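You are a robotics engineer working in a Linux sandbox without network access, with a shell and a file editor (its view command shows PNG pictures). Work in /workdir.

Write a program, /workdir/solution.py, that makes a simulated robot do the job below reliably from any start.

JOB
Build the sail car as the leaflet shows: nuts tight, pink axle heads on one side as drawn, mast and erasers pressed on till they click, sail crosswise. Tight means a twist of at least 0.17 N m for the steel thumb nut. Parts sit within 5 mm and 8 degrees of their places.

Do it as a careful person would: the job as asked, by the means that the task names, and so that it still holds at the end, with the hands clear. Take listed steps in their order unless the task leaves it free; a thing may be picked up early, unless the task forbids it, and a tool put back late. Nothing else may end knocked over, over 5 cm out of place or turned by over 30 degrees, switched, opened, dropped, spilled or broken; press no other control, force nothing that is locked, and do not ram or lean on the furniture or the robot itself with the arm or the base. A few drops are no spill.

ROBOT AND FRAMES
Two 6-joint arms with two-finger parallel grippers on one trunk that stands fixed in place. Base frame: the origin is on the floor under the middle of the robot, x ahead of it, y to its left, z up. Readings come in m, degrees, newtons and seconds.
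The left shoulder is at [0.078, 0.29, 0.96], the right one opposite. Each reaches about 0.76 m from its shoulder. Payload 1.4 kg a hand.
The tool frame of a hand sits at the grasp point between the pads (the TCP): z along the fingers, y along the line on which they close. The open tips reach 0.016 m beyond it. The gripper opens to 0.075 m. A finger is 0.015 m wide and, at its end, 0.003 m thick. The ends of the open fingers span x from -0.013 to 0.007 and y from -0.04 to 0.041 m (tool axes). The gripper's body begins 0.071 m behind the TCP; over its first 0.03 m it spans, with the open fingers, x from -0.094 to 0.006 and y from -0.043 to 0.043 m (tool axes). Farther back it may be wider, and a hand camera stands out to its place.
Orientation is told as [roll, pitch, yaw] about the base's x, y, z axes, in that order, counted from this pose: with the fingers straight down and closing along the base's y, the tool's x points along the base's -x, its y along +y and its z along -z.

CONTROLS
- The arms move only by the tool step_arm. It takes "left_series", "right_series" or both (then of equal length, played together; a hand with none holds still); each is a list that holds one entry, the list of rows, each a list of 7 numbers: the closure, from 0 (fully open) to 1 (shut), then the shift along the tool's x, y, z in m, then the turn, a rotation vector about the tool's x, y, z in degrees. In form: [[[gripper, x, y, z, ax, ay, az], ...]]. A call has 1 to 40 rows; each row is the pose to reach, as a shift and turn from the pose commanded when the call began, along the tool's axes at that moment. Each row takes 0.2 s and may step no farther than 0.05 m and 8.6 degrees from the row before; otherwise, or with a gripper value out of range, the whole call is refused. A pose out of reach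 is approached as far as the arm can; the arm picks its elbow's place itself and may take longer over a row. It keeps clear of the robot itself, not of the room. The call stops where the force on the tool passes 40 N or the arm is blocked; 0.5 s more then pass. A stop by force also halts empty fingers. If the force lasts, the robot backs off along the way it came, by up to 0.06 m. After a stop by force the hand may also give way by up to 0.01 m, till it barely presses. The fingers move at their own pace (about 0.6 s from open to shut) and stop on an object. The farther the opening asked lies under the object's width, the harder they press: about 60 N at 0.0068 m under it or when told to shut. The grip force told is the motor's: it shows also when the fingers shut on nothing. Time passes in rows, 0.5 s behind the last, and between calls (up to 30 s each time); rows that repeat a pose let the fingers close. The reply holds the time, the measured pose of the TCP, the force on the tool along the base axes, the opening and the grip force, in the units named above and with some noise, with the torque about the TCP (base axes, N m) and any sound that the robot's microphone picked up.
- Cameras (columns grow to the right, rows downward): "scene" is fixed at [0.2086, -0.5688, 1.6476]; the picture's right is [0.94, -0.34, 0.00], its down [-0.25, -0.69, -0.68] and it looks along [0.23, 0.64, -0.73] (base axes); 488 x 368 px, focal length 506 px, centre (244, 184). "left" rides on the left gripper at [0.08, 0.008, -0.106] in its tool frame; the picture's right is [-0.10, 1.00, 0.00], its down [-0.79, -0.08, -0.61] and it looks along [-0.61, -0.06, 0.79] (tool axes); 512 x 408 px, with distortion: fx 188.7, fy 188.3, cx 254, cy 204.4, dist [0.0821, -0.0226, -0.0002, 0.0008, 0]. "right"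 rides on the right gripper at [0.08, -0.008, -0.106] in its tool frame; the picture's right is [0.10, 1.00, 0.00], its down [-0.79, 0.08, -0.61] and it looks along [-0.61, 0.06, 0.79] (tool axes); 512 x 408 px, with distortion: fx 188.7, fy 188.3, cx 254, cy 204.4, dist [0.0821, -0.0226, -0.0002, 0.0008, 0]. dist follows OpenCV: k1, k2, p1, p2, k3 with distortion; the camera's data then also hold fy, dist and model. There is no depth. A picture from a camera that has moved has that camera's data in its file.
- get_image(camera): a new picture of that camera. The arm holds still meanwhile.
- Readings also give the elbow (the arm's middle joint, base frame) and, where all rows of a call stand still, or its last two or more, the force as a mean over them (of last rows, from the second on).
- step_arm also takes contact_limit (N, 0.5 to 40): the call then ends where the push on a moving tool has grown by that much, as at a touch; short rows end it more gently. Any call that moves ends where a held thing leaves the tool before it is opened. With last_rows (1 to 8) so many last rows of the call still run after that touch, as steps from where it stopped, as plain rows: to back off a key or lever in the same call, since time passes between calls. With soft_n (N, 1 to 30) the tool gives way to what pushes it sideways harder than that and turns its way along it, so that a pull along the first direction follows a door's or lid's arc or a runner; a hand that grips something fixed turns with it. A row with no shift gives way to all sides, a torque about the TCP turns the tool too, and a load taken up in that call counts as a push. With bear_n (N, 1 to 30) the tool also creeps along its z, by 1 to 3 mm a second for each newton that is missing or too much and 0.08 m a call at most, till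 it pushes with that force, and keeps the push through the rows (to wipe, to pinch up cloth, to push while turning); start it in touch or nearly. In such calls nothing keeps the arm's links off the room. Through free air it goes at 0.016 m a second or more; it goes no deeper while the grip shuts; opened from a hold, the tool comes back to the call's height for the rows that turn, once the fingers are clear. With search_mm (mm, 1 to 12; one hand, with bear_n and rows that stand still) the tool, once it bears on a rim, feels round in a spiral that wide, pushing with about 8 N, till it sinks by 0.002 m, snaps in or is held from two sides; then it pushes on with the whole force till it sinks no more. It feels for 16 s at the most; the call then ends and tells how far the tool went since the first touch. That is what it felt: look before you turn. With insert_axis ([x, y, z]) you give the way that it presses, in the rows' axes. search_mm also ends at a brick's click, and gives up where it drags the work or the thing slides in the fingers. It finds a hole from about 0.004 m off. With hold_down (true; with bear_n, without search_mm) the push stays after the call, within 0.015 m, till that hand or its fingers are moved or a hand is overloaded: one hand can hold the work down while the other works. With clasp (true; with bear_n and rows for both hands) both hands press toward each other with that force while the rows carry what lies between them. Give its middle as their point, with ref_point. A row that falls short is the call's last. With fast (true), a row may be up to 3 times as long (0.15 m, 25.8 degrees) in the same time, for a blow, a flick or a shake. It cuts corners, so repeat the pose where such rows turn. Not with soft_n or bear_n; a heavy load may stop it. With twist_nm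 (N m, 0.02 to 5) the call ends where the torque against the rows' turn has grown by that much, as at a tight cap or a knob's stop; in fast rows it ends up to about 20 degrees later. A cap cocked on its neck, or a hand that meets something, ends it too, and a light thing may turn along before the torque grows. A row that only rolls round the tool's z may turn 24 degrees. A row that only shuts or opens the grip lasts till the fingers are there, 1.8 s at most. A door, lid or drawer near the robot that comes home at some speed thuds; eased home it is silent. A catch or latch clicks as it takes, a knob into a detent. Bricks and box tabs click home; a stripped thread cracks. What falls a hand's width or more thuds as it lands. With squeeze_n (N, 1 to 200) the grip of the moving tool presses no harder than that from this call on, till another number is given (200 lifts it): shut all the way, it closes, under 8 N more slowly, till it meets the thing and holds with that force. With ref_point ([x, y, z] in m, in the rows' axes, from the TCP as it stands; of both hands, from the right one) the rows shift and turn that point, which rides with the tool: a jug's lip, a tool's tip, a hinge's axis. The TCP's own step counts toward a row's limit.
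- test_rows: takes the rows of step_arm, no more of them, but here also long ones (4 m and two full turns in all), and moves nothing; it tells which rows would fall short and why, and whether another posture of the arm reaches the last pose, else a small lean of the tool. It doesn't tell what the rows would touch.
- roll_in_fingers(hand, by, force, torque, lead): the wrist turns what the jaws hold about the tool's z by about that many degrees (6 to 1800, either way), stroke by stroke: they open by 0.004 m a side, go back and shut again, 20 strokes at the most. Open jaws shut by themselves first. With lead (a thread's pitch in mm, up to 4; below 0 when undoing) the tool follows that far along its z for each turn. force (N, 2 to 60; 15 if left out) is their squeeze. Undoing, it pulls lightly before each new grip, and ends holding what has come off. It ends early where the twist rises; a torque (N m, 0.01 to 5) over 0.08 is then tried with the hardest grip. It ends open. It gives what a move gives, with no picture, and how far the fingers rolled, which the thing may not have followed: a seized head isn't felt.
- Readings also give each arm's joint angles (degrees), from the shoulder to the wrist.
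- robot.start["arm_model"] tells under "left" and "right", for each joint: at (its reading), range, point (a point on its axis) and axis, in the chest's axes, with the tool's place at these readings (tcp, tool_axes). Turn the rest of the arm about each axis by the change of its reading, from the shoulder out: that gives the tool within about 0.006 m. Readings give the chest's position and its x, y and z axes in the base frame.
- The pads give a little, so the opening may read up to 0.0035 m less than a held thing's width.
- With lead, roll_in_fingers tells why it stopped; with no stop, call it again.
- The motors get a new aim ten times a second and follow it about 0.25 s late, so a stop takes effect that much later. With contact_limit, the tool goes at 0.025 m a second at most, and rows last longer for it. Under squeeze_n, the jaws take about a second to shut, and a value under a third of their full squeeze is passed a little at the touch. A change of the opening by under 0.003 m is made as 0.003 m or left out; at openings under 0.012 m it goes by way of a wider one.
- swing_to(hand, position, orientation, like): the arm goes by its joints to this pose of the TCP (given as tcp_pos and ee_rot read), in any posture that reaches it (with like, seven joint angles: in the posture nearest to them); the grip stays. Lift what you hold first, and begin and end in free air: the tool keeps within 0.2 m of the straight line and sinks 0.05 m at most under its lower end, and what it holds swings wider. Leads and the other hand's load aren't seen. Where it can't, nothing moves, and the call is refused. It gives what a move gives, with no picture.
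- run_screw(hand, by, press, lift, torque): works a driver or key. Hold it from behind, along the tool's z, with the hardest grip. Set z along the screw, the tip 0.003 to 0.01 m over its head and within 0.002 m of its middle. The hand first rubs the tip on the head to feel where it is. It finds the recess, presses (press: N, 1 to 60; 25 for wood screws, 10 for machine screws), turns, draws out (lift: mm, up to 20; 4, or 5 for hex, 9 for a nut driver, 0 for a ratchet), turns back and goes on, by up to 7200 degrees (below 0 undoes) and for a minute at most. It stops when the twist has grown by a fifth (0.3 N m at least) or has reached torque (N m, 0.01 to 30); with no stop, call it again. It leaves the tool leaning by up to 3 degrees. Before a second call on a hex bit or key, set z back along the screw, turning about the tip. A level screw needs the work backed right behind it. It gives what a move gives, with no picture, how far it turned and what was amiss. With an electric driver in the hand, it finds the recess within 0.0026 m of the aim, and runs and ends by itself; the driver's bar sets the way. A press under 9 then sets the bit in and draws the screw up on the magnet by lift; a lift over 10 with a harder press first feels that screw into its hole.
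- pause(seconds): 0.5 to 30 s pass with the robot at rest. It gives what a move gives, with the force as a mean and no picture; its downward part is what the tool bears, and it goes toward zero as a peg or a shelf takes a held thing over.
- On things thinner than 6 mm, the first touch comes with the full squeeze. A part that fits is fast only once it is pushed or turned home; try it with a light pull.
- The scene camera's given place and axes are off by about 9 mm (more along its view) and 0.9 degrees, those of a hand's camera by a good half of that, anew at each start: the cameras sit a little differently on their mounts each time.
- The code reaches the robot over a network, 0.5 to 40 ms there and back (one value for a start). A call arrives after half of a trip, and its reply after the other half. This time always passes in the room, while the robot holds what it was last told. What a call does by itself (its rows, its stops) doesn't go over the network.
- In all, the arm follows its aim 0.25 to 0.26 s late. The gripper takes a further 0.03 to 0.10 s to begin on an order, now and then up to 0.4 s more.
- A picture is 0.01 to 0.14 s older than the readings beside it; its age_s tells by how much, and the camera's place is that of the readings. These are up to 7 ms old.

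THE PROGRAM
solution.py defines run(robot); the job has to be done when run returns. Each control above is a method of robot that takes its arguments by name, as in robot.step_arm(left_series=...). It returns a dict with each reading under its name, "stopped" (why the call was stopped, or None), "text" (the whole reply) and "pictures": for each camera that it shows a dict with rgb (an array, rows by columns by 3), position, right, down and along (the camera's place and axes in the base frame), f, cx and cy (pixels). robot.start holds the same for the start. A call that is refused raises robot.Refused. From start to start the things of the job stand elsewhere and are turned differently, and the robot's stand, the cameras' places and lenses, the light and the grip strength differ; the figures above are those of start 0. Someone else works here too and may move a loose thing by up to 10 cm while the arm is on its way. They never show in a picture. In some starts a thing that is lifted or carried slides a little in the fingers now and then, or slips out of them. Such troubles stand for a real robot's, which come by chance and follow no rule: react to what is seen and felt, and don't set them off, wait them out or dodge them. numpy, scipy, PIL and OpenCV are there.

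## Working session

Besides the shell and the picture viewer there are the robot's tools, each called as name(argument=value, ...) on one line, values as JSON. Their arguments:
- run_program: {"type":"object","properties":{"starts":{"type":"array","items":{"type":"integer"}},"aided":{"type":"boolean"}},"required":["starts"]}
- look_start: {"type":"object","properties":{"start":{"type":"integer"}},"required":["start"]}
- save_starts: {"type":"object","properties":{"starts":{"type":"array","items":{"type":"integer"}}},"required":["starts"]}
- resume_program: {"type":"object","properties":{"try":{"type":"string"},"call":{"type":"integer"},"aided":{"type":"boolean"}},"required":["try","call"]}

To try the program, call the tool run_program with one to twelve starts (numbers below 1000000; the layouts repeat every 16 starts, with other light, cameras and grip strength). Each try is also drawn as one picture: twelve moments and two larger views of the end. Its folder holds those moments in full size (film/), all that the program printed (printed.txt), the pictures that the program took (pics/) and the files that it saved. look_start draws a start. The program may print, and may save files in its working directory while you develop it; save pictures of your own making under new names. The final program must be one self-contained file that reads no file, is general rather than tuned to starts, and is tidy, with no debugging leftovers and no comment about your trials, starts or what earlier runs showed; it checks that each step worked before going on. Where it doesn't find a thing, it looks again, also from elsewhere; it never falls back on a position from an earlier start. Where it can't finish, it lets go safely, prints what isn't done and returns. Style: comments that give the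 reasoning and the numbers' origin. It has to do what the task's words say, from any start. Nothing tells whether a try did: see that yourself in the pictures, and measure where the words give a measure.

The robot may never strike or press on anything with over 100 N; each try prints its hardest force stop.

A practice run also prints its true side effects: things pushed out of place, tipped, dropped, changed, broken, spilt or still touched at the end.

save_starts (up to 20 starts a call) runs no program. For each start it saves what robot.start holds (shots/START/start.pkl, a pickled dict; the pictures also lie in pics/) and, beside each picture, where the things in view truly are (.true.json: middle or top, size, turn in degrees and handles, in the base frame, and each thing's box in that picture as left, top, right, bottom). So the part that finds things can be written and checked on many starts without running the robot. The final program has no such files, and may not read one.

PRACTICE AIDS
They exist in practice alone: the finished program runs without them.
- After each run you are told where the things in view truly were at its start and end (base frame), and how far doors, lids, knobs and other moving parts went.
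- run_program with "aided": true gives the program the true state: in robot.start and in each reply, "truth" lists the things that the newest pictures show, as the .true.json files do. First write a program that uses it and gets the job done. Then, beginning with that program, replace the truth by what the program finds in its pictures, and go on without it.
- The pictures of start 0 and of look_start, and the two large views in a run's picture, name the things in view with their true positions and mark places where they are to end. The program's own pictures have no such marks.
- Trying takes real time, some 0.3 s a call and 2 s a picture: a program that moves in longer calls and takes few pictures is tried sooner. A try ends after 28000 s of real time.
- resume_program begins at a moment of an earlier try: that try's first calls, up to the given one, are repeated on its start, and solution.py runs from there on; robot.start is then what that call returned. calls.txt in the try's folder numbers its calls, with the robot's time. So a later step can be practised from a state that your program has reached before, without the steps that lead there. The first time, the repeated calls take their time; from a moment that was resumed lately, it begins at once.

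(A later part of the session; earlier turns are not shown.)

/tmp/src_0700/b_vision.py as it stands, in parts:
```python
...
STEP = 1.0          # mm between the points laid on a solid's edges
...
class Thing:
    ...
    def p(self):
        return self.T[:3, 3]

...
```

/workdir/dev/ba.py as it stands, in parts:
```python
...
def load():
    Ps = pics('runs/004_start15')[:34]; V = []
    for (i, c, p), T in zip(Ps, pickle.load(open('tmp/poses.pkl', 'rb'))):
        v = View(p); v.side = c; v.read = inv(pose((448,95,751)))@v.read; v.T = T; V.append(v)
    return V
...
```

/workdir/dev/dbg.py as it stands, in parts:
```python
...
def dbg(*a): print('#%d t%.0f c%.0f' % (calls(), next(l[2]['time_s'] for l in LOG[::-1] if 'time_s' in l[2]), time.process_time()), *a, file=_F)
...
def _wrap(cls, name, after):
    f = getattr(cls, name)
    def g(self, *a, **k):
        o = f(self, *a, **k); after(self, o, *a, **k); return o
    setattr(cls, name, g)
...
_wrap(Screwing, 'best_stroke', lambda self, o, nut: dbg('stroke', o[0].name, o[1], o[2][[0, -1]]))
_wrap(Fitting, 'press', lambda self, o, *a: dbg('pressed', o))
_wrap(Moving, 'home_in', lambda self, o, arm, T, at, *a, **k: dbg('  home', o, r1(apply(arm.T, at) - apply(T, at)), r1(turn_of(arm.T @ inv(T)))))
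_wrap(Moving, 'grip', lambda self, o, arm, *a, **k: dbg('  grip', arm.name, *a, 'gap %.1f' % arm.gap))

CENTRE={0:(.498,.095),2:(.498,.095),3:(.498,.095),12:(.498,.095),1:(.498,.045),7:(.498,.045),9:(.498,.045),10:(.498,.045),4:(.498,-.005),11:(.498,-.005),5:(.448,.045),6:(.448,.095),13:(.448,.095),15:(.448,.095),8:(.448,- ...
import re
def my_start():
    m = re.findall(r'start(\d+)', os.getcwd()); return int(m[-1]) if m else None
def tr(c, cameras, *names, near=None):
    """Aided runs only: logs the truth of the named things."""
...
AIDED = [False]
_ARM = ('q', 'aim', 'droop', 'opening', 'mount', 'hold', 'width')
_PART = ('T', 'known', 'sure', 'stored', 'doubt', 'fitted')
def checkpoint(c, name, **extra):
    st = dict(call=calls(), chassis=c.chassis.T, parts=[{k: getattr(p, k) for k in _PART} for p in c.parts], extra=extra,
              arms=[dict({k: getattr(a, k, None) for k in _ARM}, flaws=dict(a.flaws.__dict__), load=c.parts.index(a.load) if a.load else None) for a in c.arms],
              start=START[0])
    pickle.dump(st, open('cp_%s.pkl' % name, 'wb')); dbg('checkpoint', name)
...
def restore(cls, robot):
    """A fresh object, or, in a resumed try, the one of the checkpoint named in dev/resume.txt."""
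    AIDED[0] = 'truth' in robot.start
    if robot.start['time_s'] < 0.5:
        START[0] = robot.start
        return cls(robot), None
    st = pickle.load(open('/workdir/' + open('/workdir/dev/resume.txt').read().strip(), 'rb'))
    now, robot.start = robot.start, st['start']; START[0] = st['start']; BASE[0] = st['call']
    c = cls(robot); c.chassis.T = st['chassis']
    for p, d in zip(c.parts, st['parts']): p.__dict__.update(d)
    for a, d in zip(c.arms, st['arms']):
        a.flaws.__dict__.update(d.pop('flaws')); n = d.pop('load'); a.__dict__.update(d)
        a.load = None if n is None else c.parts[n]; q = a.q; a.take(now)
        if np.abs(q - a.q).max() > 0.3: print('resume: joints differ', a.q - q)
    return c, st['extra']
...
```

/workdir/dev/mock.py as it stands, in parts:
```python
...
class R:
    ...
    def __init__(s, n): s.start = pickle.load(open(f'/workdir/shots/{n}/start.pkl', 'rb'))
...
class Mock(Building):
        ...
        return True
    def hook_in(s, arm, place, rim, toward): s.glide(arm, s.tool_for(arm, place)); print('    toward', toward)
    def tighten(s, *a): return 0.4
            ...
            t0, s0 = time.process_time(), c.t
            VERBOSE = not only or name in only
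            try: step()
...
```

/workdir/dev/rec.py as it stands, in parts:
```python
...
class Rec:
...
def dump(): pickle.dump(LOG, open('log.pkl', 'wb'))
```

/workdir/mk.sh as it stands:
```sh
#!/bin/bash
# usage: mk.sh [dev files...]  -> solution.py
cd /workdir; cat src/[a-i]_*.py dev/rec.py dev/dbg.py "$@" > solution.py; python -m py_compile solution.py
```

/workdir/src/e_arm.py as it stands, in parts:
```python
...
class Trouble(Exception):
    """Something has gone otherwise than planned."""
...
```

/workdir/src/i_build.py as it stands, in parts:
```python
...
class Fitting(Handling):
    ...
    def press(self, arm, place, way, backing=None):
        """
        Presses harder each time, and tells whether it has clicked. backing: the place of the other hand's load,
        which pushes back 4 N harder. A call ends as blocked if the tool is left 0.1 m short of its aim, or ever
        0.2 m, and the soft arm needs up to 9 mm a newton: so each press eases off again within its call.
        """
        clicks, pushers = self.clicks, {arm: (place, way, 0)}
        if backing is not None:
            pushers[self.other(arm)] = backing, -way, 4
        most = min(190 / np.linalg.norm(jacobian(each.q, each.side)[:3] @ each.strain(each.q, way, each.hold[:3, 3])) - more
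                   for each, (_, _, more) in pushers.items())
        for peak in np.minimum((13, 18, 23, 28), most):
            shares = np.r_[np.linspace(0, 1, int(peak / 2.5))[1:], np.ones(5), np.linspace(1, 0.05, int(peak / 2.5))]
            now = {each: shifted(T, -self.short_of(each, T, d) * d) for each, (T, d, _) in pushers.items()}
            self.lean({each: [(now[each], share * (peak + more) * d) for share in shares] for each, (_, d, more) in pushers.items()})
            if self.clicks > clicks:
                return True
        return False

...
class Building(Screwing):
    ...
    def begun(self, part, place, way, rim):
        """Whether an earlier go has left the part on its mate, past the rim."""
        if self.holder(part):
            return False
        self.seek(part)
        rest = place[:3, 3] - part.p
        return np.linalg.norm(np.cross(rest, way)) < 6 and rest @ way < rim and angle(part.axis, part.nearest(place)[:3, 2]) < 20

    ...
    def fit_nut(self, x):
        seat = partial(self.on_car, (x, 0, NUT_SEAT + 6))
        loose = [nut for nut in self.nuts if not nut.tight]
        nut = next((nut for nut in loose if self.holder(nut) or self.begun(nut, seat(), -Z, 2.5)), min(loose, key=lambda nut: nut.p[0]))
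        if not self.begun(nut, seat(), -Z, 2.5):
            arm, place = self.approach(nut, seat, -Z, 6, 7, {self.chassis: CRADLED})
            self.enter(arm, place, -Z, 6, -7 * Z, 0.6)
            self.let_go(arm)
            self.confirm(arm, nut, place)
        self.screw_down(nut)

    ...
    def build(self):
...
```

```bash
cd /workdir; python - <<'EOF'
exec(open('/dev/stdin').read()) if False else None
def edit(path, *pairs):
    s=open(path).read()
    for a,b in pairs:
        assert s.count(a)==1,(path,s.count(a),a)
        s=s.replace(a,b)
    open(path,'w').write(s)
edit('src/i_build.py',("and rest @ way < rim and","and rest @ way < rim - 2.5 and"),
("self.begun(nut, seat(), -Z, 2.5)), min","self.begun(nut, seat(), -Z, 6)), min"),("if not self.begun(nut, seat(), -Z, 2.5):","if not self.begun(nut, seat(), -Z, 6):"))
edit('dev/dbg.py',("_ARM = ('q', 'aim', 'droop', 'opening', 'mount', 'hold', 'width')","_ARM = ('q', 'aim', 'droop', 'opening', 'mount', 'hold', 'width', 'engaged')"),
("_PART = ('T', 'known', 'sure', 'stored', 'doubt', 'fitted')","_PART = ('T', 'known', 'sure', 'stored', 'doubt', 'fitted', 'tight', 'presses')"),
("open('/workdir/dev/resume.txt').read().strip()","[l for l in open('/workdir/dev/resume.txt').read().split() if 'start%d/' % my_start() in l][-1]"),
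("_wrap(Fitting, 'press', lambda self, o, *a: dbg('pressed', o))","""_wrap(Fitting, 'press', lambda self, o, *a: dbg('pressed', o))
def _ti(self, *a):
    Exception.__init__(self, *a); dbg('!!!', type(self).__name__, str(a[0])[:200], '<'.join(f.name for f in traceback.extract_stack()[-2:-8:-1]))
import traceback
Trouble.__init__ = _ti"""))
EOF
cat > dev/tools.py <<'EOF'
def edit(path, *pairs):
    s=open(path).read()
    for a,b in pairs:
        assert s.count(a)==1,(path,s.count(a),a)
        s=s.replace(a,b)
    open(path,'w').write(s)
def between(path, a, b, new):
    s=open(path).read(); i=s.index(a); j=s.index(b,i) if b else len(s)
    open(path,'w').write(s[:i]+new+s[j:])
EOF
cat > dev/full.py <<'EOF'
# The whole job with checkpoints; JOBS may limit a start to the steps whose names hold one of the words.
def run(robot):
    robot = Rec(robot)
    try:
        c, extra = restore(Building, robot)
        words, steps, first = JOBS.get(my_start()), list(c.steps()), extra['step'] + 1 if extra else 0
        def wrapped(i, name, step):
            def go():
                dbg('=== STEP', i, name)
                step()
                tr(c, ['scene'], *[n for k, v in NAMES.items() if k in name for n in v])
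                checkpoint(c, '%d' % i, step=i)
            return go
        if not extra:
            c.survey = wrapped(0, *steps[0])
        c.steps = lambda: [(name, wrapped(i, name, step) if i else c.survey) for i, (name, step) in enumerate(steps)
                           if i >= first and (not i or not words or any(w in name for w in words))]
        c.build()
        dbg('END')
    except Exception as e:
        dbg(traceback.format_exc()[-900:]); print('CRASHED', repr(e))
    finally:
        dump()
NAMES = {'deck': ['deck'], 'nut': ['nut'], 'room': ['orange'], 'wheel': ['wheel'], 'axle': ['axle', 'wheel'], 'hub': ['hub', 'axle'], 'the mast': ['mast', 'chassis'], 'sail': ['card']}
def _pt(self, o, arm, *a, **k): tr(self, [arm.name], arm.load.name.split()[0][:4], *['wheel'] * (arm.load.name == 'axle'), near=lambda p: abs(p[1]) < 170)
_wrap(Fitting, 'press', _pt); _wrap(Fitting, 'feed', _pt)
GOES = 3
JOBS = {}
EOF
sed -i 's/    def look(s, arms, doubts=None, strained=False): return .*/    def look(s, arms, doubts=None): return {k: True for k in list(arms) + list(doubts or {})}\n    def scan(s, *a): return 1\n    def survey(s): pass/; s/    def hook_in(s, arm, place, rim, toward): /    def hook_in(s, arm, place, rim, toward): arm.engaged = True; /; s/VERBOSE = not only or name in only/VERBOSE = not only or any(w in name for w in only)/' dev/mock.py
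sed -i 's/^        return True$/        s.clicks += 1; return True/' dev/mock.py
timeout 500 python dev/mock.py "[4]" | cut -c1-160; ./mk.sh dev/full.py
```

```text
LAYOUT 4 (0.498, -0.005)
  finding the kit cpu 0.0 sim 0
    deck right cost 4.9 src z[ 0.    0.34 -0.94] dst z[ 0.34  0.   -0.94] at [ 0.  0. 36.] q[ 35.  58.  58.  47. 101.  34.] g [-4.  0. 14.]
  the deck cpu 0.9 sim 19
    nut right cost 1.1 src z[ 0.3   0.17 -0.94] dst z[ 0.26  0.22 -0.94] at [-28.   0.  53.] q[36. 49. 72. 39. 88. -4.] g [-3.  0. 13.]
    stroke right 10 210
  the rear nut cpu 1.2 sim 86
    nut right cost 1.5 src z[ 0.27  0.32 -0.91] dst z[ 0.37  0.21 -0.91] at [28.  0. 53.] q[32. 56. 60. 39. 91.  2.] g [-4.  0. 13.]
    stroke right 35 130
  the front nut cpu 1.3 sim 102
    mast eraser left cost 1.3 src z[ 0.31 -0.14 -0.94] dst z[ 0.3  -0.17 -0.94] at [-104.  -99.    8.] q[52. 54. 73. 34. 97. 21.] g [12.  0. 23.]
  making room cpu 1.6 sim 17
    wheel left cost 0.4 src z[ 0.17  0.   -0.98] dst z[ 0.5   0.   -0.87] at [58. 48. 26.] q[ 30.  55.  66.  32. 105.  27.] g [-1. 30.  0.]
  the left front wheel cpu 0.4 sim 16
    wheel left cost 0.1 src z[ 0.17  0.   -0.98] dst z[ 0.17  0.   -0.98] at [-58.  48.  26.] q[33. 49. 74. 49. 95. 33.] g [ 1. 30.  0.]
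  the left rear wheel cpu 0.4 sim 16
    wheel right cost 0.5 src z[ 0.  0. -1.] dst z[ 0.5   0.   -0.87] at [ 58. -48.  26.] q[ 29.  53.  70.  30. 104.  26.] g [ 1. 30.  0.]
  the right front wheel cpu 0.4 sim 18
    wheel right cost 0.1 src z[ 0.  0. -1.] dst z[ 0.17  0.   -0.98] at [-58. -48.  26.] q[32. 47. 77. 47. 95. 32.] g [ 1. 30.  0.]
  the right rear wheel cpu 0.4 sim 16
    axle left cost 2.6 src z[-0.26 -0.64 -0.72] dst z[ 0.26 -0.64 -0.72] at [-58.  72.  27.] q[ 27.  31. 123.  -9.  63. -62.] g [-9.  0.  1.]
  the rear axle cpu 0.8 sim 31
    axle left cost 2.5 src z[ 0.26 -0.64 -0.72] dst z[ 0.38 -0.64 -0.67] at [58. 72. 27.] q[ 21.  46. 100.  -7.  63. -70.] g [-9.  0.  1.]
  the front axle cpu 0.8 sim 28
    hub eraser right cost 11.0 src z[-0.    0.64 -0.77] dst z[ 0.01  0.65 -0.76] at [-58. -60.  26.] q[ 11.  45. 107.  18.  51. 105.] g [-12.   0.  17.]
    axle left cost 15.0 src z[ 0.33 -0.76 -0.56] dst z[ 0.33 -0.76 -0.56] at [-58.  72.  27.] q[ 24.  33. 133. -34.  56. -65.] g [-7.  0.  1.]
    press deg/N 0.62 0.77
  the rear hub eraser cpu 1.3 sim 33
    hub eraser right cost 9.9 src z[-0.    0.5  -0.87] dst z[ 0.3   0.51 -0.81] at [ 58. -60.  26.] q[ 12.  52.  90.  12.  64. 102.] g [-13.   0.  20.]
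    axle left cost 13.1 src z[ 0.   -0.64 -0.77] dst z[ 0.   -0.64 -0.77] at [58. 72. 27.] q[ 11.  67.  61.  43.  51. 104.] g [7. 0. 1.]
    press deg/N 0.75 0.59
  the front hub eraser cpu 1.1 sim 32
    mast right cost 4.6 src z[ 0.63  0.11 -0.77] dst z[ 0.56  0.32 -0.77] at [102.   0.  17.] q[28. 58. 55. 27. 89. -1.] g [-3.  0. 82.]
    toward [-0.88 -0.48  0.  ]
    press deg/N 0.7 False
  the mast cpu 2.2 sim 19
    sail right cost 8.4 src z[ 0.26  0.72 -0.64] dst z[ 0.26  0.72 -0.64] at [103.   0.  77.] q[ 21.  58.  46.  38.  55. -36.] g [-2. -6. 75.]
  the sail cpu 0.9 sim 28
  the sail crosswise cpu 0.0 sim 0
    mast eraser right cost 4.7 src z[ 0.56 -0.32 -0.77] dst z[ 0.66  0.38 -0.64] at [103.   0. 152.] q[28. 43. 70. 17. 89. -1.] g [-10.   0.  19.]
    press deg/N 0.94 False
  the mast eraser cpu 1.6 sim 22
total cpu 16 sim 482
```

run_program(starts=[20,29,16,24], aided=true)

```text
start 20: the program ran to its end; ended at 912 s after 718 calls; force stops 0; side effects: none; picture: runs/019_start20/film.png
truly, at the start (base frame, m): yellow axle pencil middle [0.378, 0.235, 0.768], turned -12.0 degrees; blue car wheel middle [0.498, 0.185, 0.776], turned 0.0 degrees; blue car wheel middle [0.473, -0.195, 0.776], turned 0.0 degrees; yellow axle pencil middle [0.618, 0.235, 0.768], turned -12.0 degrees; blue car wheel middle [0.498, 0.265, 0.776], turned 0.0 degrees; blue car wheel middle [0.473, -0.275, 0.776], turned 0.0 degrees; green car deck middle [0.383, -0.26, 0.763], turned 0.0 degrees; striped card sail middle [0.618, -0.28, 0.788], turned -90.0 degrees; white hub eraser middle [0.548, -0.195, 0.759], turned 90.0 degrees; white hub eraser middle [0.548, -0.275, 0.759], turned 90.0 degrees; steel thumb nut middle [0.378, 0.034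, 0.758], turned 76.0 degrees; steel thumb nut middle [0.373, -0.12, 0.758], turned 90.0 degrees; purple mast pencil middle [0.618, -0.175, 0.832], turned -90.0 degrees; orange mast eraser middle [0.419, -0.084, 0.759], turned 159.0 degrees; car chassis middle [0.515, -0.005, 0.784], turned -90.0 degrees; sail car kit board middle [0.498, -0.005, 0.759], turned -90.0 degrees
truly, at the end (base frame, m): yellow axle pencil middle [0.44, -0.007, 0.777], turned 0.0 degrees; blue car wheel middle [0.556, 0.042, 0.776], turned 0.0 degrees; blue car wheel middle [0.556, -0.053, 0.776], turned 0.0 degrees; yellow axle pencil middle [0.556, -0.009, 0.777], turned 180.0 degrees; blue car wheel middle [0.441, 0.041, 0.776], turned 0.0 degrees; blue car wheel middle [0.44, -0.052, 0.776], turned 0.0 degrees; green car deck middle [0.498, -0.005, 0.787], turned -90.0 degrees; striped card sail middle [0.618, -0.28, 0.788], turned -90.0 degrees; white hub eraser middle [0.548, -0.195, 0.759], turned 90.0 degrees; white hub eraser middle [0.44, -0.082, 0.775], turned 33.0 degrees; steel thumb nut middle [0.526, -0.006, 0.798], turned 33.0 degrees; steel thumb nut middle [0.47, -0.005, 0.798], turned 78.0 degrees; purple mast pencil middle [0.618, -0.175, 0.832], turned -90.0 degrees; orange mast eraser middle [0.379, -0.096, 0.759], turned 150.0 degrees; car chassis middle [0.516, -0.006, 0.784], turned -90.0 degrees; sail car kit board middle [0.498, -0.005, 0.759], turned -90.0 degrees
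At the rear axle: the axle sticks on its way.
At the rear axle: the axle sticks on its way.
At the rear hub eraser: the hub eraser is not in the hand as it was taken.
At the rear hub eraser: the hub eraser has not clicked.
At the rear hub eraser: the hub eraser has not clicked.
Not done: the rear hub eraser, the front hub eraser, the mast, the sail, the sail crosswise, the mast eraser.

start 29: the program ran to its end; ended at 250 s after 182 calls; force stops 0; side effects: none; picture: runs/019_start29/film.png
truly, at the start (base frame, m): yellow axle pencil middle [0.328, 0.335, 0.768], turned -13.0 degrees; blue car wheel middle [0.448, 0.285, 0.776], turned 0.0 degrees; blue car wheel middle [0.423, -0.095, 0.776], turned 0.0 degrees; yellow axle pencil middle [0.568, 0.335, 0.768], turned -13.0 degrees; blue car wheel middle [0.448, 0.365, 0.776], turned 0.0 degrees; blue car wheel middle [0.423, -0.175, 0.776], turned 0.0 degrees; green car deck middle [0.333, -0.16, 0.763], turned 0.0 degrees; striped card sail middle [0.568, -0.18, 0.788], turned -90.0 degrees; white hub eraser middle [0.498, -0.095, 0.759], turned 90.0 degrees; white hub eraser middle [0.498, -0.175, 0.759], turned 90.0 degrees; steel thumb nut middle [0.301, 0.022, 0.758], turned -169.0 degrees; steel thumb nut middle [0.267, 0.119, 0.747], turned -119.0 degrees; purple mast pencil middle [0.568, -0.075, 0.832], turned -90.0 degrees; orange mast eraser middle [0.611, 0.068, 0.754], turned 14.0 degrees; car chassis middle [0.465, 0.095, 0.784], turned -90.0 degrees; sail car kit board middle [0.448, 0.095, 0.759], turned -90.0 degrees
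truly, at the end (base frame, m): yellow axle pencil middle [0.328, 0.335, 0.768], turned -13.0 degrees; blue car wheel middle [0.448, 0.285, 0.776], turned 0.0 degrees; blue car wheel middle [0.423, -0.095, 0.776], turned 0.0 degrees; yellow axle pencil middle [0.568, 0.335, 0.768], turned -13.0 degrees; blue car wheel middle [0.448, 0.365, 0.776], turned 0.0 degrees; blue car wheel middle [0.423, -0.175, 0.776], turned 0.0 degrees; green car deck middle [0.449, 0.095, 0.787], turned 90.0 degrees; striped card sail middle [0.568, -0.18, 0.788], turned -90.0 degrees; white hub eraser middle [0.498, -0.095, 0.759], turned 90.0 degrees; white hub eraser middle [0.498, -0.175, 0.759], turned 90.0 degrees; steel thumb nut middle [0.449, 0.184, 0.758], turned -141.0 degrees; steel thumb nut middle [0.435, 0.088, 0.798], turned -180.0 degrees; purple mast pencil middle [0.568, -0.075, 0.832], turned -90.0 degrees; orange mast eraser middle [0.611, 0.068, 0.754], turned 15.0 degrees; car chassis middle [0.466, 0.096, 0.784], turned -90.0 degrees; sail car kit board middle [0.448, 0.095, 0.759], turned -90.0 degrees
At the rear nut: the nut sits 6 mm off.
At the rear nut: the nut is not on its stud.
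At the rear nut: the nut does not go in.
Not done: the rear nut, the front nut, making room, the left front wheel, the left rear wheel, the right front wheel, the right rear wheel, the rear axle, the front axle, the rear hub eraser, the front hub eraser, the mast, the sail, the sail crosswise, the mast eraser.

start 16: the program ran to its end; ended at 277 s after 232 calls; force stops 0; side effects: none; picture: runs/019_start16/film.png
truly, at the start (base frame, m): yellow axle pencil middle [0.378, 0.335, 0.768], turned -13.0 degrees; blue car wheel middle [0.498, 0.285, 0.776], turned 0.0 degrees; blue car wheel middle [0.473, -0.095, 0.776], turned 0.0 degrees; yellow axle pencil middle [0.618, 0.335, 0.768], turned -13.0 degrees; blue car wheel middle [0.498, 0.365, 0.776], turned 0.0 degrees; blue car wheel middle [0.473, -0.175, 0.776], turned 0.0 degrees; green car deck middle [0.383, -0.16, 0.763], turned 0.0 degrees; striped card sail middle [0.618, -0.18, 0.788], turned -90.0 degrees; white hub eraser middle [0.548, -0.095, 0.759], turned 90.0 degrees; white hub eraser middle [0.548, -0.175, 0.759], turned 90.0 degrees; steel thumb nut middle [0.357, 0.118, 0.758], turned -87.0 degrees; steel thumb nut middle [0.339, 0.057, 0.752], turned 176.0 degrees; purple mast pencil middle [0.618, -0.075, 0.832], turned -90.0 degrees; orange mast eraser middle [0.483, 0.02, 0.759], turned 169.0 degrees; car chassis middle [0.515, 0.095, 0.784], turned -90.0 degrees; sail car kit board middle [0.498, 0.095, 0.759], turned -90.0 degrees
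truly, at the end (base frame, m): yellow axle pencil middle [0.378, 0.335, 0.768], turned -13.0 degrees; blue car wheel middle [0.498, 0.285, 0.776], turned 0.0 degrees; blue car wheel middle [0.473, -0.095, 0.776], turned 0.0 degrees; yellow axle pencil middle [0.618, 0.335, 0.768], turned -13.0 degrees; blue car wheel middle [0.498, 0.365, 0.776], turned 0.0 degrees; blue car wheel middle [0.473, -0.175, 0.776], turned 0.0 degrees; green car deck middle [0.499, 0.096, 0.787], turned 90.0 degrees; striped card sail middle [0.618, -0.18, 0.788], turned -90.0 degrees; white hub eraser middle [0.548, -0.095, 0.759], turned 90.0 degrees; white hub eraser middle [0.548, -0.175, 0.759], turned 90.0 degrees; steel thumb nut middle [0.398, 0.139, 0.758], turned -112.0 degrees; steel thumb nut middle [0.496, 0.085, 0.798], turned -120.0 degrees; purple mast pencil middle [0.618, -0.075, 0.832], turned -90.0 degrees; orange mast eraser middle [0.483, 0.02, 0.759], turned 168.0 degrees; car chassis middle [0.516, 0.095, 0.784], turned -90.0 degrees; sail car kit board middle [0.498, 0.095, 0.759], turned -90.0 degrees
At the rear nut: the nut has not stayed in its place.
At the rear nut: the nut does not go in.
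At the rear nut: the nut has not stayed in its place.
Not done: the rear nut, the front nut, making room, the left front wheel, the left rear wheel, the right front wheel, the right rear wheel, the rear axle, the front axle, the rear hub eraser, the front hub eraser, the mast, the sail, the sail crosswise, the mast eraser.

start 24: the program ran to its end; ended at 791 s after 405 calls; force stops 0; side effects: none; picture: runs/019_start24/film.png
truly, at the start (base frame, m): yellow axle pencil middle [0.328, 0.235, 0.768], turned -12.0 degrees; blue car wheel middle [0.448, 0.185, 0.776], turned 0.0 degrees; blue car wheel middle [0.423, -0.195, 0.776], turned 0.0 degrees; yellow axle pencil middle [0.568, 0.235, 0.768], turned -12.0 degrees; blue car wheel middle [0.448, 0.265, 0.776], turned 0.0 degrees; blue car wheel middle [0.423, -0.275, 0.776], turned 0.0 degrees; green car deck middle [0.333, -0.26, 0.763], turned 0.0 degrees; striped card sail middle [0.568, -0.28, 0.788], turned -90.0 degrees; white hub eraser middle [0.498, -0.195, 0.759], turned 90.0 degrees; white hub eraser middle [0.498, -0.275, 0.759], turned 90.0 degrees; steel thumb nut middle [0.303, 0.077, 0.758], turned 131.0 degrees; steel thumb nut middle [0.323, -0.12, 0.758], turned 90.0 degrees; purple mast pencil middle [0.568, -0.175, 0.832], turned -90.0 degrees; orange mast eraser middle [0.546, 0.073, 0.759], turned 158.0 degrees; car chassis middle [0.465, -0.005, 0.784], turned -90.0 degrees; sail car kit board middle [0.448, -0.005, 0.759], turned -90.0 degrees
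truly, at the end (base frame, m): yellow axle pencil middle [0.328, 0.235, 0.768], turned -13.0 degrees; blue car wheel middle [0.504, 0.043, 0.776], turned 0.0 degrees; blue car wheel middle [0.503, -0.08, 0.763], turned 74.0 degrees; yellow axle pencil middle [0.568, 0.235, 0.768], turned -13.0 degrees; blue car wheel middle [0.39, 0.043, 0.777], turned 0.0 degrees; blue car wheel middle [0.423, -0.275, 0.776], turned 0.0 degrees; green car deck middle [0.447, -0.005, 0.787], turned -90.0 degrees; striped card sail middle [0.568, -0.28, 0.788], turned -90.0 degrees; white hub eraser middle [0.498, -0.195, 0.759], turned 90.0 degrees; white hub eraser middle [0.498, -0.275, 0.759], turned 90.0 degrees; steel thumb nut middle [0.42, -0.004, 0.798], turned 42.0 degrees; steel thumb nut middle [0.476, -0.005, 0.798], turned 89.0 degrees; purple mast pencil middle [0.568, -0.175, 0.832], turned -90.0 degrees; orange mast eraser middle [0.448, 0.094, 0.759], turned 150.0 degrees; car chassis middle [0.466, -0.005, 0.784], turned -91.0 degrees; sail car kit board middle [0.448, -0.005, 0.759], turned -90.0 degrees
At the right front wheel: the wheel sticks on its way.
At the right front wheel: the wheel is nowhere to be seen.
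At the right front wheel: the wheel is nowhere to be seen.
Not done: the right front wheel, the right rear wheel, the rear axle, the front axle, the rear hub eraser, the front hub eraser, the mast, the sail, the sail crosswise, the mast eraser.
```

```bash
cd /workdir
sed -n '/STEP 2/,$p' runs/019_start16/dbg.txt | uniq | cut -c1-210 | head -70
```

```text
#39 t52 c14 === STEP 2 the rear nut
#39 t52 c15 TAKE nut left cost 2.3 z src [ 0.75 -0.05 -0.66] dst [ 0.02  0.09 -1.  ] at [-27.8   0.   53. ] g [ 1.8  0.  11.4] q [ 35.  53.  65.  61.  96. -64.]
#40 t55 c15    said ["left hand out of reach, approached as far as the arm can: row 9 (row 9: the arm would meet the robot's body; short by 0.012 m and 1.0 degrees)"]
#41 t55 c15 L11 l 0.83 n1815 x[ 0.6 -0.2  1.3 -0.3  0.3  0.5] | nut 0.66 n41 x[ 0.  -0.5 -0.1  0.8 -0.7  0.7] p[-158.8  -38.2    0.3] z[-0.81  0.05  0.59]
#41 t55 c15 L12 l 0.82 n1820 x[-0.1 -0.1  0.   0.   0.   0. ] | nut 0.68 n48 x[-1.5 -0.2  0.6  0.3 -0.5  2.2] p[-160.3  -38.4    0.9] z[-0.81  0.01  0.58]
#47 t61 c15   home False [ 6.2 -3.8  4.4] [0.8 2.3 1.3]
#51 t64 c15   home False [ 4.9 -4.   3.3] [0.8 1.4 0.7]
#52 t66 c15   grip left 0 20 gap 22.7
#55 t72 c16 L13 l 0.78 n2006 x[-0.4 -0.2  0.1 -0.2 -0.1 -0.1] | nut 0.68 n52 x[0.6 0.  0.2 0.  0.2 0. ] p[-19.8  -8.   67.6] z[0. 0. 1.] | chassis 0.80 n241 x[0.  0.  0.  0.  0.  0.1] p[0.2 0.  0. ] z[0. 0. 1.]
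#55 t72 c17 L14 l 0.78 n1990 x[ 0.  -0.1  0.   0.   0.   0. ] | nut 0.45 n46 x[ -3.9  -0.1  -1.6   0.  -11.1  -0.1] p[-20.6 -12.   67.2] z[0.03 0.19 0.98]
#57 t78 c17 L15 l 0.82 n1979 x[ 1.4 -0.9  0.4  0.3 -0.3  0.2] | nut 0.81 n56 x[0. 0. 0. 0. 0. 0.] p[-19.3  -6.9  63.1] z[ 0.   -0.01  1.  ] | chassis 0.85 n127 x[0.4 0.2 0.  0.  0.  0. ] p[0.5 0.2 0. ] z[0. 0. 
#57 t78 c17 L16 l 0.82 n1976 x[0.2 0.  0.  0.  0.  0. ] | nut 0.75 n54 x[0.5 0.1 0.5 0.2 8.7 0.1] p[-19.7  -7.2  63.9] z[0.1  0.11 0.99]
#62 t83 c17   home False [26.4 -7.3  5. ] [ 0.4  1.1 -1.6]
#63 t84 c17   short l -0.2 [13.6 -6.8 -0.2] [-0.3 -0.9  0.1] lag [ 0.4 -4.3  7.5 -3.8  0.6  0. ] gap 22.6
#65 t86 c17   grip left 41.5 gap 41.6
#67 t88 c18 L17 l 0.82 n2195 x[ 0.2  1.5  0.2  0.   0.  -0.1] | nut 0.02 n54 x[ 0.   0.9  0.3 -0.1  0.   0. ] p[-27.4   1.1  53.3] z[0. 0. 1.]
#67 t88 c18 L18 l 0.82 n2194 x[0.  0.2 0.  0.  0.  0. ] | nut 0.13 n54 x[ 6.3  4.   1.9 -0.4  2.4  0. ] p[-21.1   4.1  54.9] z[0.04 0.01 1.  ]
#67 t88 c18 !!! Trouble the nut has not stayed in its place confirm<fit_nut<go<attempt<build<run
#69 t90 c18 L19 l 0.72 n1595 x[ 0.1  0.1  0.6 -0.2  0.2 -0.1]
#69 t90 c19 hunt nut False 0.47
#71 t93 c20 L20 l 0.86 n2226 x[-1.3  1.1  0.  -0.1  0.  -0.2]
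#71 t93 c21 hunt nut False 0.59
#73 t96 c21 L21 l 0.89 n2369 x[ 0.4 -1.8 -0.2  0.1  0.   0. ]
#73 t96 c22 hunt nut True 0.68 [12.7 62.3 11.8] [ 0. -1.  0.] False
#75 t100 c22 L22 l 0.74 n1475 x[ 0.8 -0.9 -0.9  0.  -0.1  0.2]
#75 t100 c23 hunt nut False 0.39
#77 t103 c23 L23 l 0.91 n2306 x[ 0.4  0.8  0.5 -0.1  0.  -0.1]
#77 t103 c24 hunt nut True 0.70 [  34.9 -110.3   11.9] [-0.5   0.87 -0.  ] False
#80 t109 c25 L24 r 0.81 n1740 x[ 1.5  2.7  0.8 -0.8 -0.1  0. ]
#80 t109 c26 hunt nut False 0.43
#83 t116 c27 L25 l 0.72 n1067 x[-0.9  1.9  0.7  0.  -0.1 -0.1]
#83 t116 c28 hunt nut False 0.25
#85 t120 c28 L26 l 0.84 n946 x[-0.3  0.9 -0.5  0.   0.  -0.1]
#85 t120 c28 hunt nut False 0.08
#87 t123 c29 L27 l 0.85 n960 x[ 0.4  0.2  0.2 -0.1  0.   0.1]
#87 t123 c29 hunt nut False 0.00
#90 t129 c30 L28 r 0.91 n1950 x[-1.5 -1.3 -0.8  0.2 -0.3  0.3]
#90 t129 c31 hunt nut False 0.13
#93 t134 c31 L29 l 0.81 n1792 x[-0.1 -1.4 -0.7  0.3  0.   0. ]
#93 t134 c32 hunt nut False 0.39
#96 t139 c33 L30 r 0.91 n1978 x[ 1.2  1.5  0.4 -0.1  0.   0. ]
#96 t139 c33 hunt nut True 0.71 [  63.6 -316.6   11.8] [-0.5  -0.87 -0.  ] False
#98 t143 c34 L31 r 0.81 n641 x[ 3.2  4.  -0.4 -0.3  0.6 -0.1]
#98 t143 c34 hunt nut True 0.88 [  43.4 -449.6    0.9] [-0.87  0.49 -0.  ] True
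#98 t143 c34 === STEP 2 the rear nut
#98 t143 c34 TAKE nut left cost 0.4 z src [-0.  0. -1.] dst [ 0.  0. -1.] at [-27.5   0.1  53. ] g [ 1.   0.  11.5] q [ 33.  53.  65.  60.  92. -56.]
#101 t149 c35 L32 l 0.78 n1469 x[ 0.2  0.  -0.8  0.1  0.  -0.1] | nut 0.89 n47 x[-0.3 -0.1  0.   0.   0.1  0.6] p[-141.4   23.     7. ] z[0. 0. 1.]
#101 t149 c35 L33 l 0.78 n1469 x[ 0.   0.  -0.2  0.   0.   0. ] | nut 0.89 n45 x[-0.1  0.   0.   0.2  0.6  0. ] p[-141.5   23.     7. ] z[0.01 0.   1.  ]
#104 t153 c35   home True [0.  0.8 1. ] [-0.3  0.3 -0.3]
#108 t156 c35   home False [0.8 0.2 1. ] [-0.3  0.1 -0.2]
#109 t158 c35   grip left 0 20 gap 23.7
#112 t162 c36 L34 l 0.73 n1710 x[ 0.4  1.3 -0.5 -0.1 -0.2 -0.2] | nut 0.76 n58 x[-1.5 -0.1 -1.4  0.   0.8  0. ] p[-20.5  -3.1  70.1] z[ 0.   -0.01  1.  ] | chassis 0.71 n285 x[-0.2 -0.1  0.   0.   0.   0. ] p[0
#112 t162 c36 L35 l 0.73 n1706 x[ 0.1  0.4 -0.2  0.  -0.1 -0.1] | nut 0.42 n35 x[ -1.4   0.1  -3.7   0.  -15.5   0. ] p[-20.5  -4.7  73.9] z[0.   0.26 0.97]
#117 t166 c36   home False [ 8.3 -4.6  8.2] [-0.4 -0.1  0.3]
#118 t168 c36   short l 5.8 [ 6.9 -3.3  5.8] [-0.8 -0.9 -0.1] lag [ 0.8 -3.5  6.9 -4.2  1.   0.1] gap 23.7
#120 t169 c36 L36 l 0.72 n1710 x[-0.5 -0.6  0.5  0.1  0.   0.1] | nut 0.69 n55 x[ 0.1 -0.1 -0.3  0.   0.4  0. ] p[-24.7  -1.6  63.7] z[0. 0. 1.]
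#120 t169 c36 L37 l 0.71 n1710 x[-0.2 -0.3  0.2  0.1  0.   0.1] | nut 0.70 n55 x[ 1.6  0.1 -2.1  0.1  1.8  0. ] p[-24.6   0.1  65.8] z[ 0.   -0.04  1.  ]
#124 t172 c36   home False [ 7.6 -4.5  6. ] [-0.2 -0.2  0.3]
#125 t174 c36   short l 5.8 [ 6.9 -3.4  5.8] [-0.4 -0.5  0.2] lag [ 0.6 -4.2  8.1 -5.3  0.9 -0.3] gap 23.7
#127 t175 c37 L38 l 0.70 n1717 x[-1.1 -0.8  0.5  0.1  0.   0.1] | nut 0.70 n54 x[ 0.2  0.  -0.2  0.   0.4  0. ] p[-23.   -2.2  61.3] z[0. 0. 1.]
#127 t175 c37 L39 l 0.71 n1718 x[-0.7 -0.5  0.3  0.1  0.   0.1] | nut 0.75 n56 x[ 1.5  0.1 -2.   0.   1.6  0. ] p[-22.9  -0.6  63.3] z[ 0.   -0.03  1.  ]
#131 t178 c37   home False [ 9.6 -6.   8.8] [ 0.2 -0.2  0.4]
#132 t180 c37   short l 7.8 [ 6.2 -1.6  7.8] [-0.8 -1.   0.1] lag [ 0.6 -3.1  6.5 -4.3  0.5 -0.1] gap 23.7
#134 t181 c37 L40 l 0.69 n1738 x[ 0.2 -0.3  0.2  0.1  0.1  0. ] | nut 0.79 n57 x[ 0.   0.1 -0.2  0.  -0.4  0. ] p[-23.   -1.   65.9] z[-0.01  0.01  1.  ]
#134 t181 c37 L41 l 0.70 n1737 x[ 0.1 -0.2  0.1  0.   0.1  0. ] | nut 0.76 n57 x[ 0.2  0.1 -0.4 -0.2 -0.3  0. ] p[-22.9  -0.8  66.3] z[-0.01  0.02  1.  ]
#138 t184 c37   home False [ 7.4 -5.2  6. ] [-0.4 -0.6  0.2]
#139 t186 c37   short l 7.6 [ 7.3 -2.2  7.6] [-0.6 -0.8  0.1] lag [ 0.6 -3.5  7.3 -4.8  0.7 -0.1] gap 23.7
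#141 t187 c38 L42 l 0.70 n1736 x[-0.3 -0.3  0.   0.   0.   0.1] | nut 0.76 n57 x[0.1 0.  0.  0.  0.1 0. ] p[-24.8  -0.2  63.1] z[0. 0. 1.]
#141 t187 c38 L43 l 0.70 n1738 x[-0.2 -0.2  0.   0.   0.   0.1] | nut 0.78 n58 x[ 0.2  0.  -0.3 -0.1  0.3  0. ] p[-24.8   0.   63.3] z[0. 0. 1.]
#145 t190 c38   home False [ 7.3 -2.6  6. ] [-0.3 -0.4  0.3]
```

```bash
cd /workdir; grep -h "said" runs/019_start*/dbg.txt | cut -c1-220 | head -20; sed -n '/STEP 2/,$p' runs/019_start29/dbg.txt | uniq | cut -c1-190 | head -64
```

```text
#40 t55 c15    said ["left hand out of reach, approached as far as the arm can: row 9 (row 9: the arm would meet the robot's body; short by 0.012 m and 1.0 degrees)"]
#220 t262 c43    said ['left hand out of reach, approached as far as the arm can: row 4 (row 4: joint 4 at its end (1 is at the shoulder); short by 0.007 m and 1.0 degrees)']
#221 t263 c43    said ['left hand out of reach, approached as far as the arm can: row 2 (row 2: joint 4 at its end (1 is at the shoulder); short by 0.009 m and 0.0 degrees)']
#223 t264 c43    said ['left hand out of reach, approached as far as the arm can: row 1 (row 1: joint 4 at its end (1 is at the shoulder); short by 0.032 m and 4.0 degrees)']
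#62 t122 c50    said ["left hand out of reach, approached as far as the arm can: row 27 (row 27: the arm would meet the robot's body; short by 0.006 m and 1.0 degrees)"]
#68 t128 c50    said ["left hand out of reach, approached as far as the arm can: row 3 (row 3: the arm would meet the robot's body; short by 0.007 m and 0.0 degrees)"]
#53 t87 c32 === STEP 2 the rear nut
#53 t87 c40 TAKE nut left cost 6.2 z src [ 0.19  0.52 -0.83] dst [ 0.66  0.5  -0.56] at [-130.    60.    11.7] g [ -8.6   0.  -11.5] q [ 54.  29. 132.  20. 145.  82.]
#55 t99 c41 L19 l 0.83 n1325 x[-0.1  1.6 -1.   0.  -0.5 -0.5] | nut 0.84 n48 x[ 0.  -0.4 -0.1  0.1 -0.2  0. ] p[-180.8   23.8   -4.1] z[-0.01 -0.02 -1.  ]
#55 t99 c41 L20 l 0.83 n1325 x[-0.1  0.1  0.   0.   0.  -0.1] | nut 0.82 n48 x[ 0.  -0.1  0.   0.1 -0.4  0. ] p[-180.8   23.7   -4.1] z[ 0.   -0.02 -1.  ]
#57 t102 c41   home True [-0.1 -0.5 -1.2] [-0.4 -0.2  0.3]
#59 t104 c41   home True [ 0.6  0.  -0.4] [-0.2 -0.2  0.5]
#60 t106 c41   grip left 0 20 gap 23.8
#62 t122 c50    said ["left hand out of reach, approached as far as the arm can: row 27 (row 27: the arm would meet the robot's body; short by 0.006 m and 1.0 degrees)"]
#63 t122 c50 L21 l 0.62 n1821 x[ 0.7 -0.2 -0.1 -0.3 -0.3  0.5] | nut 0.53 n39 x[-0.2 -0.1 -0.5  0.   0.   0. ] p[-130.    55.7   33.4] z[0.86 0.51 0.01]
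#63 t122 c50 L22 l 0.62 n1827 x[ 0.  -0.1 -0.1  0.   0.   0. ] | nut 0.59 n44 x[ 1.3  0.1 -1.9  0.  -3.5  0. ] p[-132.    54.7   33.6] z[0.86 0.5  0.07]
#67 t127 c50   grip left 36.5 gap 37.1
#68 t128 c50    said ["left hand out of reach, approached as far as the arm can: row 3 (row 3: the arm would meet the robot's body; short by 0.007 m and 0.0 degrees)"]
#69 t128 c51 L23 l 0.65 n1716 x[-0.6  0.3  1.3 -0.2  0.1 -0.2] | nut 0.59 n46 x[ 2.4 -4.2  0.3 -1.2  2.  -1.6] p[-127.6   55.8   12. ] z[ 0.88  0.48 -0.04]
#69 t128 c51 TAKE nut left cost 0.4 z src [-0.47 -0.26 -0.85] dst [ 0.85 -0.15 -0.5 ] at [-27.8  -0.1  53. ] g [-7.7  0.   7.6] q [ 38.  23. 145. -45. 114.  17.]
#71 t132 c52 L24 l 0.84 n1272 x[ 0.1  0.5  0.8  0.1 -0.1  0.2] | nut 0.76 n21 x[-0.3 -0.5  0.   0.   0.   1.1] p[-127.9   55.3   12. ] z[ 0.87  0.49 -0.04]
#71 t132 c52 L25 l 0.84 n1271 x[0.  0.1 0.1 0.  0.  0. ] | nut 0.55 n20 x[-2.3  3.9 -0.2  0.1 -0.2  1.3] p[-130.2   59.3   11.9] z[ 0.86  0.51 -0.04]
#77 t138 c52   home False [ 2.1  0.2 -6.8] [-1.  -1.8  0.1]
#81 t141 c52   home False [ 5.2  0.9 -1.8] [-0.6 -0.8  0.2]
#82 t143 c52   grip left 0 20 gap 23.4
#85 t150 c54 L26 l 0.70 n1726 x[-0.8  0.4  1.1 -0.1  0.  -0.2] | nut 0.84 n34 x[-0.9  0.  -0.5  0.  -0.6  0. ] p[-21.7   3.2  59.5] z[-0.03  0.02  1.  ] | chassis 0.68 n150 x[ 0.1  0.   0.  
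#85 t150 c54 L27 l 0.70 n1716 x[0.  0.  0.1 0.  0.  0. ] | nut 0.88 n31 x[ 0.1  0.  -0.3  0.  -0.9 -0.1] p[-21.9   3.2  59.6] z[-0.05  0.03  1.  ]
#87 t152 c54 L28 l 0.59 n1513 x[ 0.2 -0.7  0.1  0.   0.   0.1] | nut 0.82 n30 x[ 0.1 -0.1 -0.1  0.   0.5 -0.1] p[-23.6   0.3  59.5] z[-0.02  0.01  1.  ] | chassis 0.66 n167 x[0.1 0.1 0.  0. 
#87 t152 c55 L29 l 0.59 n1517 x[ 0.  -0.1  0.   0.   0.   0. ] | nut 0.81 n31 x[ 0.3 -0.1 -0.4  0.1  0.2 -0.3] p[-24.1   0.5  59.5] z[-0.01  0.01  1.  ]
#92 t156 c55   home False [ 5.6 -3.4 -1.6] [-3.1 -5.5  0. ]
#93 t158 c55   short l 3.1 [ 9.1 -4.6  3.1] [-1.7 -3.1  0. ] lag [ 1.5 -4.3 -0.6  8.   0.3  0.1] gap 23.4
#95 t160 c55   grip left 41.5 gap 41.3
#97 t162 c55 L30 l 0.59 n1486 x[-0.2 -0.3  0.3  0.1  0.   0. ] | nut 0.14 n41 x[ 0.6  1.2 -0.1  0.   0.   0. ] p[-27.    1.2  52.9] z[0. 0. 1.]
#97 t162 c55 L31 l 0.59 n1469 x[-0.1 -0.1  0.1  0.   0.   0. ] | nut 0.66 n28 x[-0.4  1.7 -5.8  0.2 -0.6  0. ] p[-28.1   1.7  47.2] z[-0.01  0.    1.  ]
#97 t162 c55 !!! Trouble the nut sits 6 mm off confirm<fit_nut<go<attempt<build<run
#97 t162 c55 === STEP 2 the rear nut
#97 t162 c55 stroke left 0 [440 210]
#99 t167 c56 L32 l 0.80 n1509 x[ 0.9 -1.  -0.5  0.1  0.   0.2] | nut 0.08 n59 x[0. 0. 0. 0. 0. 0.] p[-28.    1.7  47.2] z[-0.01  0.    1.  ]
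#99 t167 c56 !!! Trouble the nut is not on its stud screw_down<fit_nut<go<attempt<build<run
#101 t169 c56 L33 l 0.78 n1568 x[-0.2 -0.5  0.4 -0.1  0.   0.1]
#101 t169 c57 hunt nut True 0.81 [-15.6  -5.8  47.5] [ 0.16 -0.07  0.98] False
#103 t171 c57 L34 l 0.82 n1477 x[-2.2  0.7 -0.8 -0.1  0.  -0.5]
#103 t171 c59 hunt nut True 0.98 [-14.5  -6.6  47.6] [0.09 0.   1.  ] True
#103 t171 c59 === STEP 2 the rear nut
#103 t171 c59 TAKE nut left cost 0.3 z src [-0.  0. -1.] dst [-0.  0. -1.] at [-27.7   0.   53. ] g [ 1.   0.  11.5] q [30. 49. 73. 58. 90.  2.]
#105 t178 c59 L35 l 0.80 n1553 x[ 0.7 -0.4 -0.4 -0.1  0.1  0. ] | nut 0.86 n53 x[ 0.1 -0.4  0.   0.   0.1  1.7] p[-147.   -73.1    7.1] z[0. 0. 1.]
#105 t178 c59 L36 l 0.80 n1556 x[ 0.1 -0.1 -0.1  0.   0.1  0. ] | nut 0.84 n52 x[ 0.1 -0.4 -0.5 -0.4  0.7  2.5] p[-146.9  -73.5    6.6] z[0.01 0.01 1.  ]
#108 t181 c59   home True [ 0.7 -0.3 -0.5] [-0.3 -0.4  0. ]
#112 t184 c59   home False [ 1.1 -0.9 -0.9] [-0.1 -0.3 -0.1]
#113 t186 c59   grip left 0 20 gap 23.4
#116 t189 c60 L37 l 0.78 n2285 x[ 1.  -0.6  0.   0.   0.2  0.1] | nut 0.71 n48 x[-0.8  0.1 -0.6  0.  -0.6  0. ] p[-27.8  -0.8  68.7] z[-0.02  0.01  1.  ] | chassis 0.54 n91 x[0.  0.3 0.  0. 
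#116 t189 c60 L38 l 0.78 n2278 x[ 0.1 -0.1  0.   0.   0.   0. ] | nut 0.84 n46 x[-1.7 -0.1  0.7  0.1 -5.   0. ] p[-26.4  -1.7  67.9] z[-0.09  0.05  0.99]
#121 t194 c60   home False [0.1 0.7 0.6] [-0.1 -0.3 -0.3]
#122 t195 c60   short l 7.3 [ 0.3 -0.7  7.3] [-0.1 -0.4 -0.1] lag [ 1.4  0.9 -1.7  2.9 -0.2  0.4] gap 23.4
#124 t196 c60 L39 l 0.75 n2288 x[-1.   0.2  0.4  0.  -0.2  0. ] | nut 0.79 n44 x[ 0.1 -0.2  0.   0.  -0.4  0. ] p[-27.8   1.   61. ] z[-0.01  0.    1.  ]
#124 t196 c61 L40 l 0.76 n2289 x[-0.2  0.   0.1  0.  -0.1  0. ] | nut 0.78 n43 x[-0.3 -0.1  0.1  0.  -1.3  0. ] p[-27.6   0.9  60.9] z[-0.03  0.02  1.  ]
#128 t200 c61   home False [-1.1  0.2  0.1] [-0.1 -0.5 -0.3]
#129 t201 c61   short l 7.1 [0.3 1.  7.1] [-0.6 -0.4  0. ] lag [ 1.6  1.5 -3.   3.6  0.1  0.7] gap 23.4
#131 t202 c61 L41 l 0.77 n2305 x[ 0.   1.6  0.1  0.1 -0.1 -0.2] | nut 0.82 n47 x[ 0.  -0.1  0.   0.  -0.2  0. ] p[-29.3   2.7  62.9] z[0. 0. 1.]
#131 t202 c61 L42 l 0.77 n2305 x[ 0.   0.9  0.   0.1 -0.1 -0.1] | nut 0.78 n47 x[-0.3 -0.1  0.5  0.1 -0.4  0. ] p[-29.1   2.5  62.4] z[-0.01  0.    1.  ]
#135 t206 c61   home False [-0.3  0.5  0.7] [ 0.  -0.3  0. ]
#136 t207 c61   short l 7.0 [0.7 0.7 7. ] [-0.3 -0.4 -0.1] lag [ 1.6  1.1 -2.1  3.2 -0.1  0.5] gap 23.4
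#138 t208 c62 L43 l 0.77 n2299 x[0.3 0.1 0.4 0.  0.  0.1] | nut 0.78 n46 x[0. 0. 0. 0. 0. 0.] p[-28.8   1.8  62.4] z[0. 0. 1.]
#138 t208 c62 L44 l 0.77 n2299 x[0.2 0.1 0.3 0.  0.  0. ] | nut 0.74 n43 x[-0.3 -0.1  0.6  0.1  0.5  0. ] p[-28.7   1.7  61.7] z[0.01 0.   1.  ]
#142 t212 c62   home False [-1.4  1.  -0.2] [0.  0.  0.2]
#143 t213 c62   short l 6.7 [-0.8  1.1  6.7] [ 0.  -0.1  0.1] lag [ 1.5  0.9 -2.1  2.8  0.1  0. ] gap 23.4
#145 t214 c62 L45 l 0.76 n2303 x[ 0.2 -0.8  0.1  0.   0.   0.1] | nut 0.78 n46 x[0. 0. 0. 0. 0. 0.] p[-28.9   1.6  62.1] z[0. 0. 1.]
#145 t214 c62 L46 l 0.75 n2301 x[ 0.2 -0.6  0.1  0.   0.   0.1] | nut 0.77 n44 x[-0.4 -0.1  0.7  0.   0.2  0. ] p[-28.6   1.4  61.3] z[0. 0. 1.]
#149 t218 c62   home False [-0.8  1.5 -0.4] [ 0.  -0.1  0.1]
#150 t219 c62   short l 6.3 [-0.2  0.1  6.3] [ 0.  -0.1 -0.1] lag [ 1.5  0.9 -2.2  2.9  0.   0.2] gap 23.4
```

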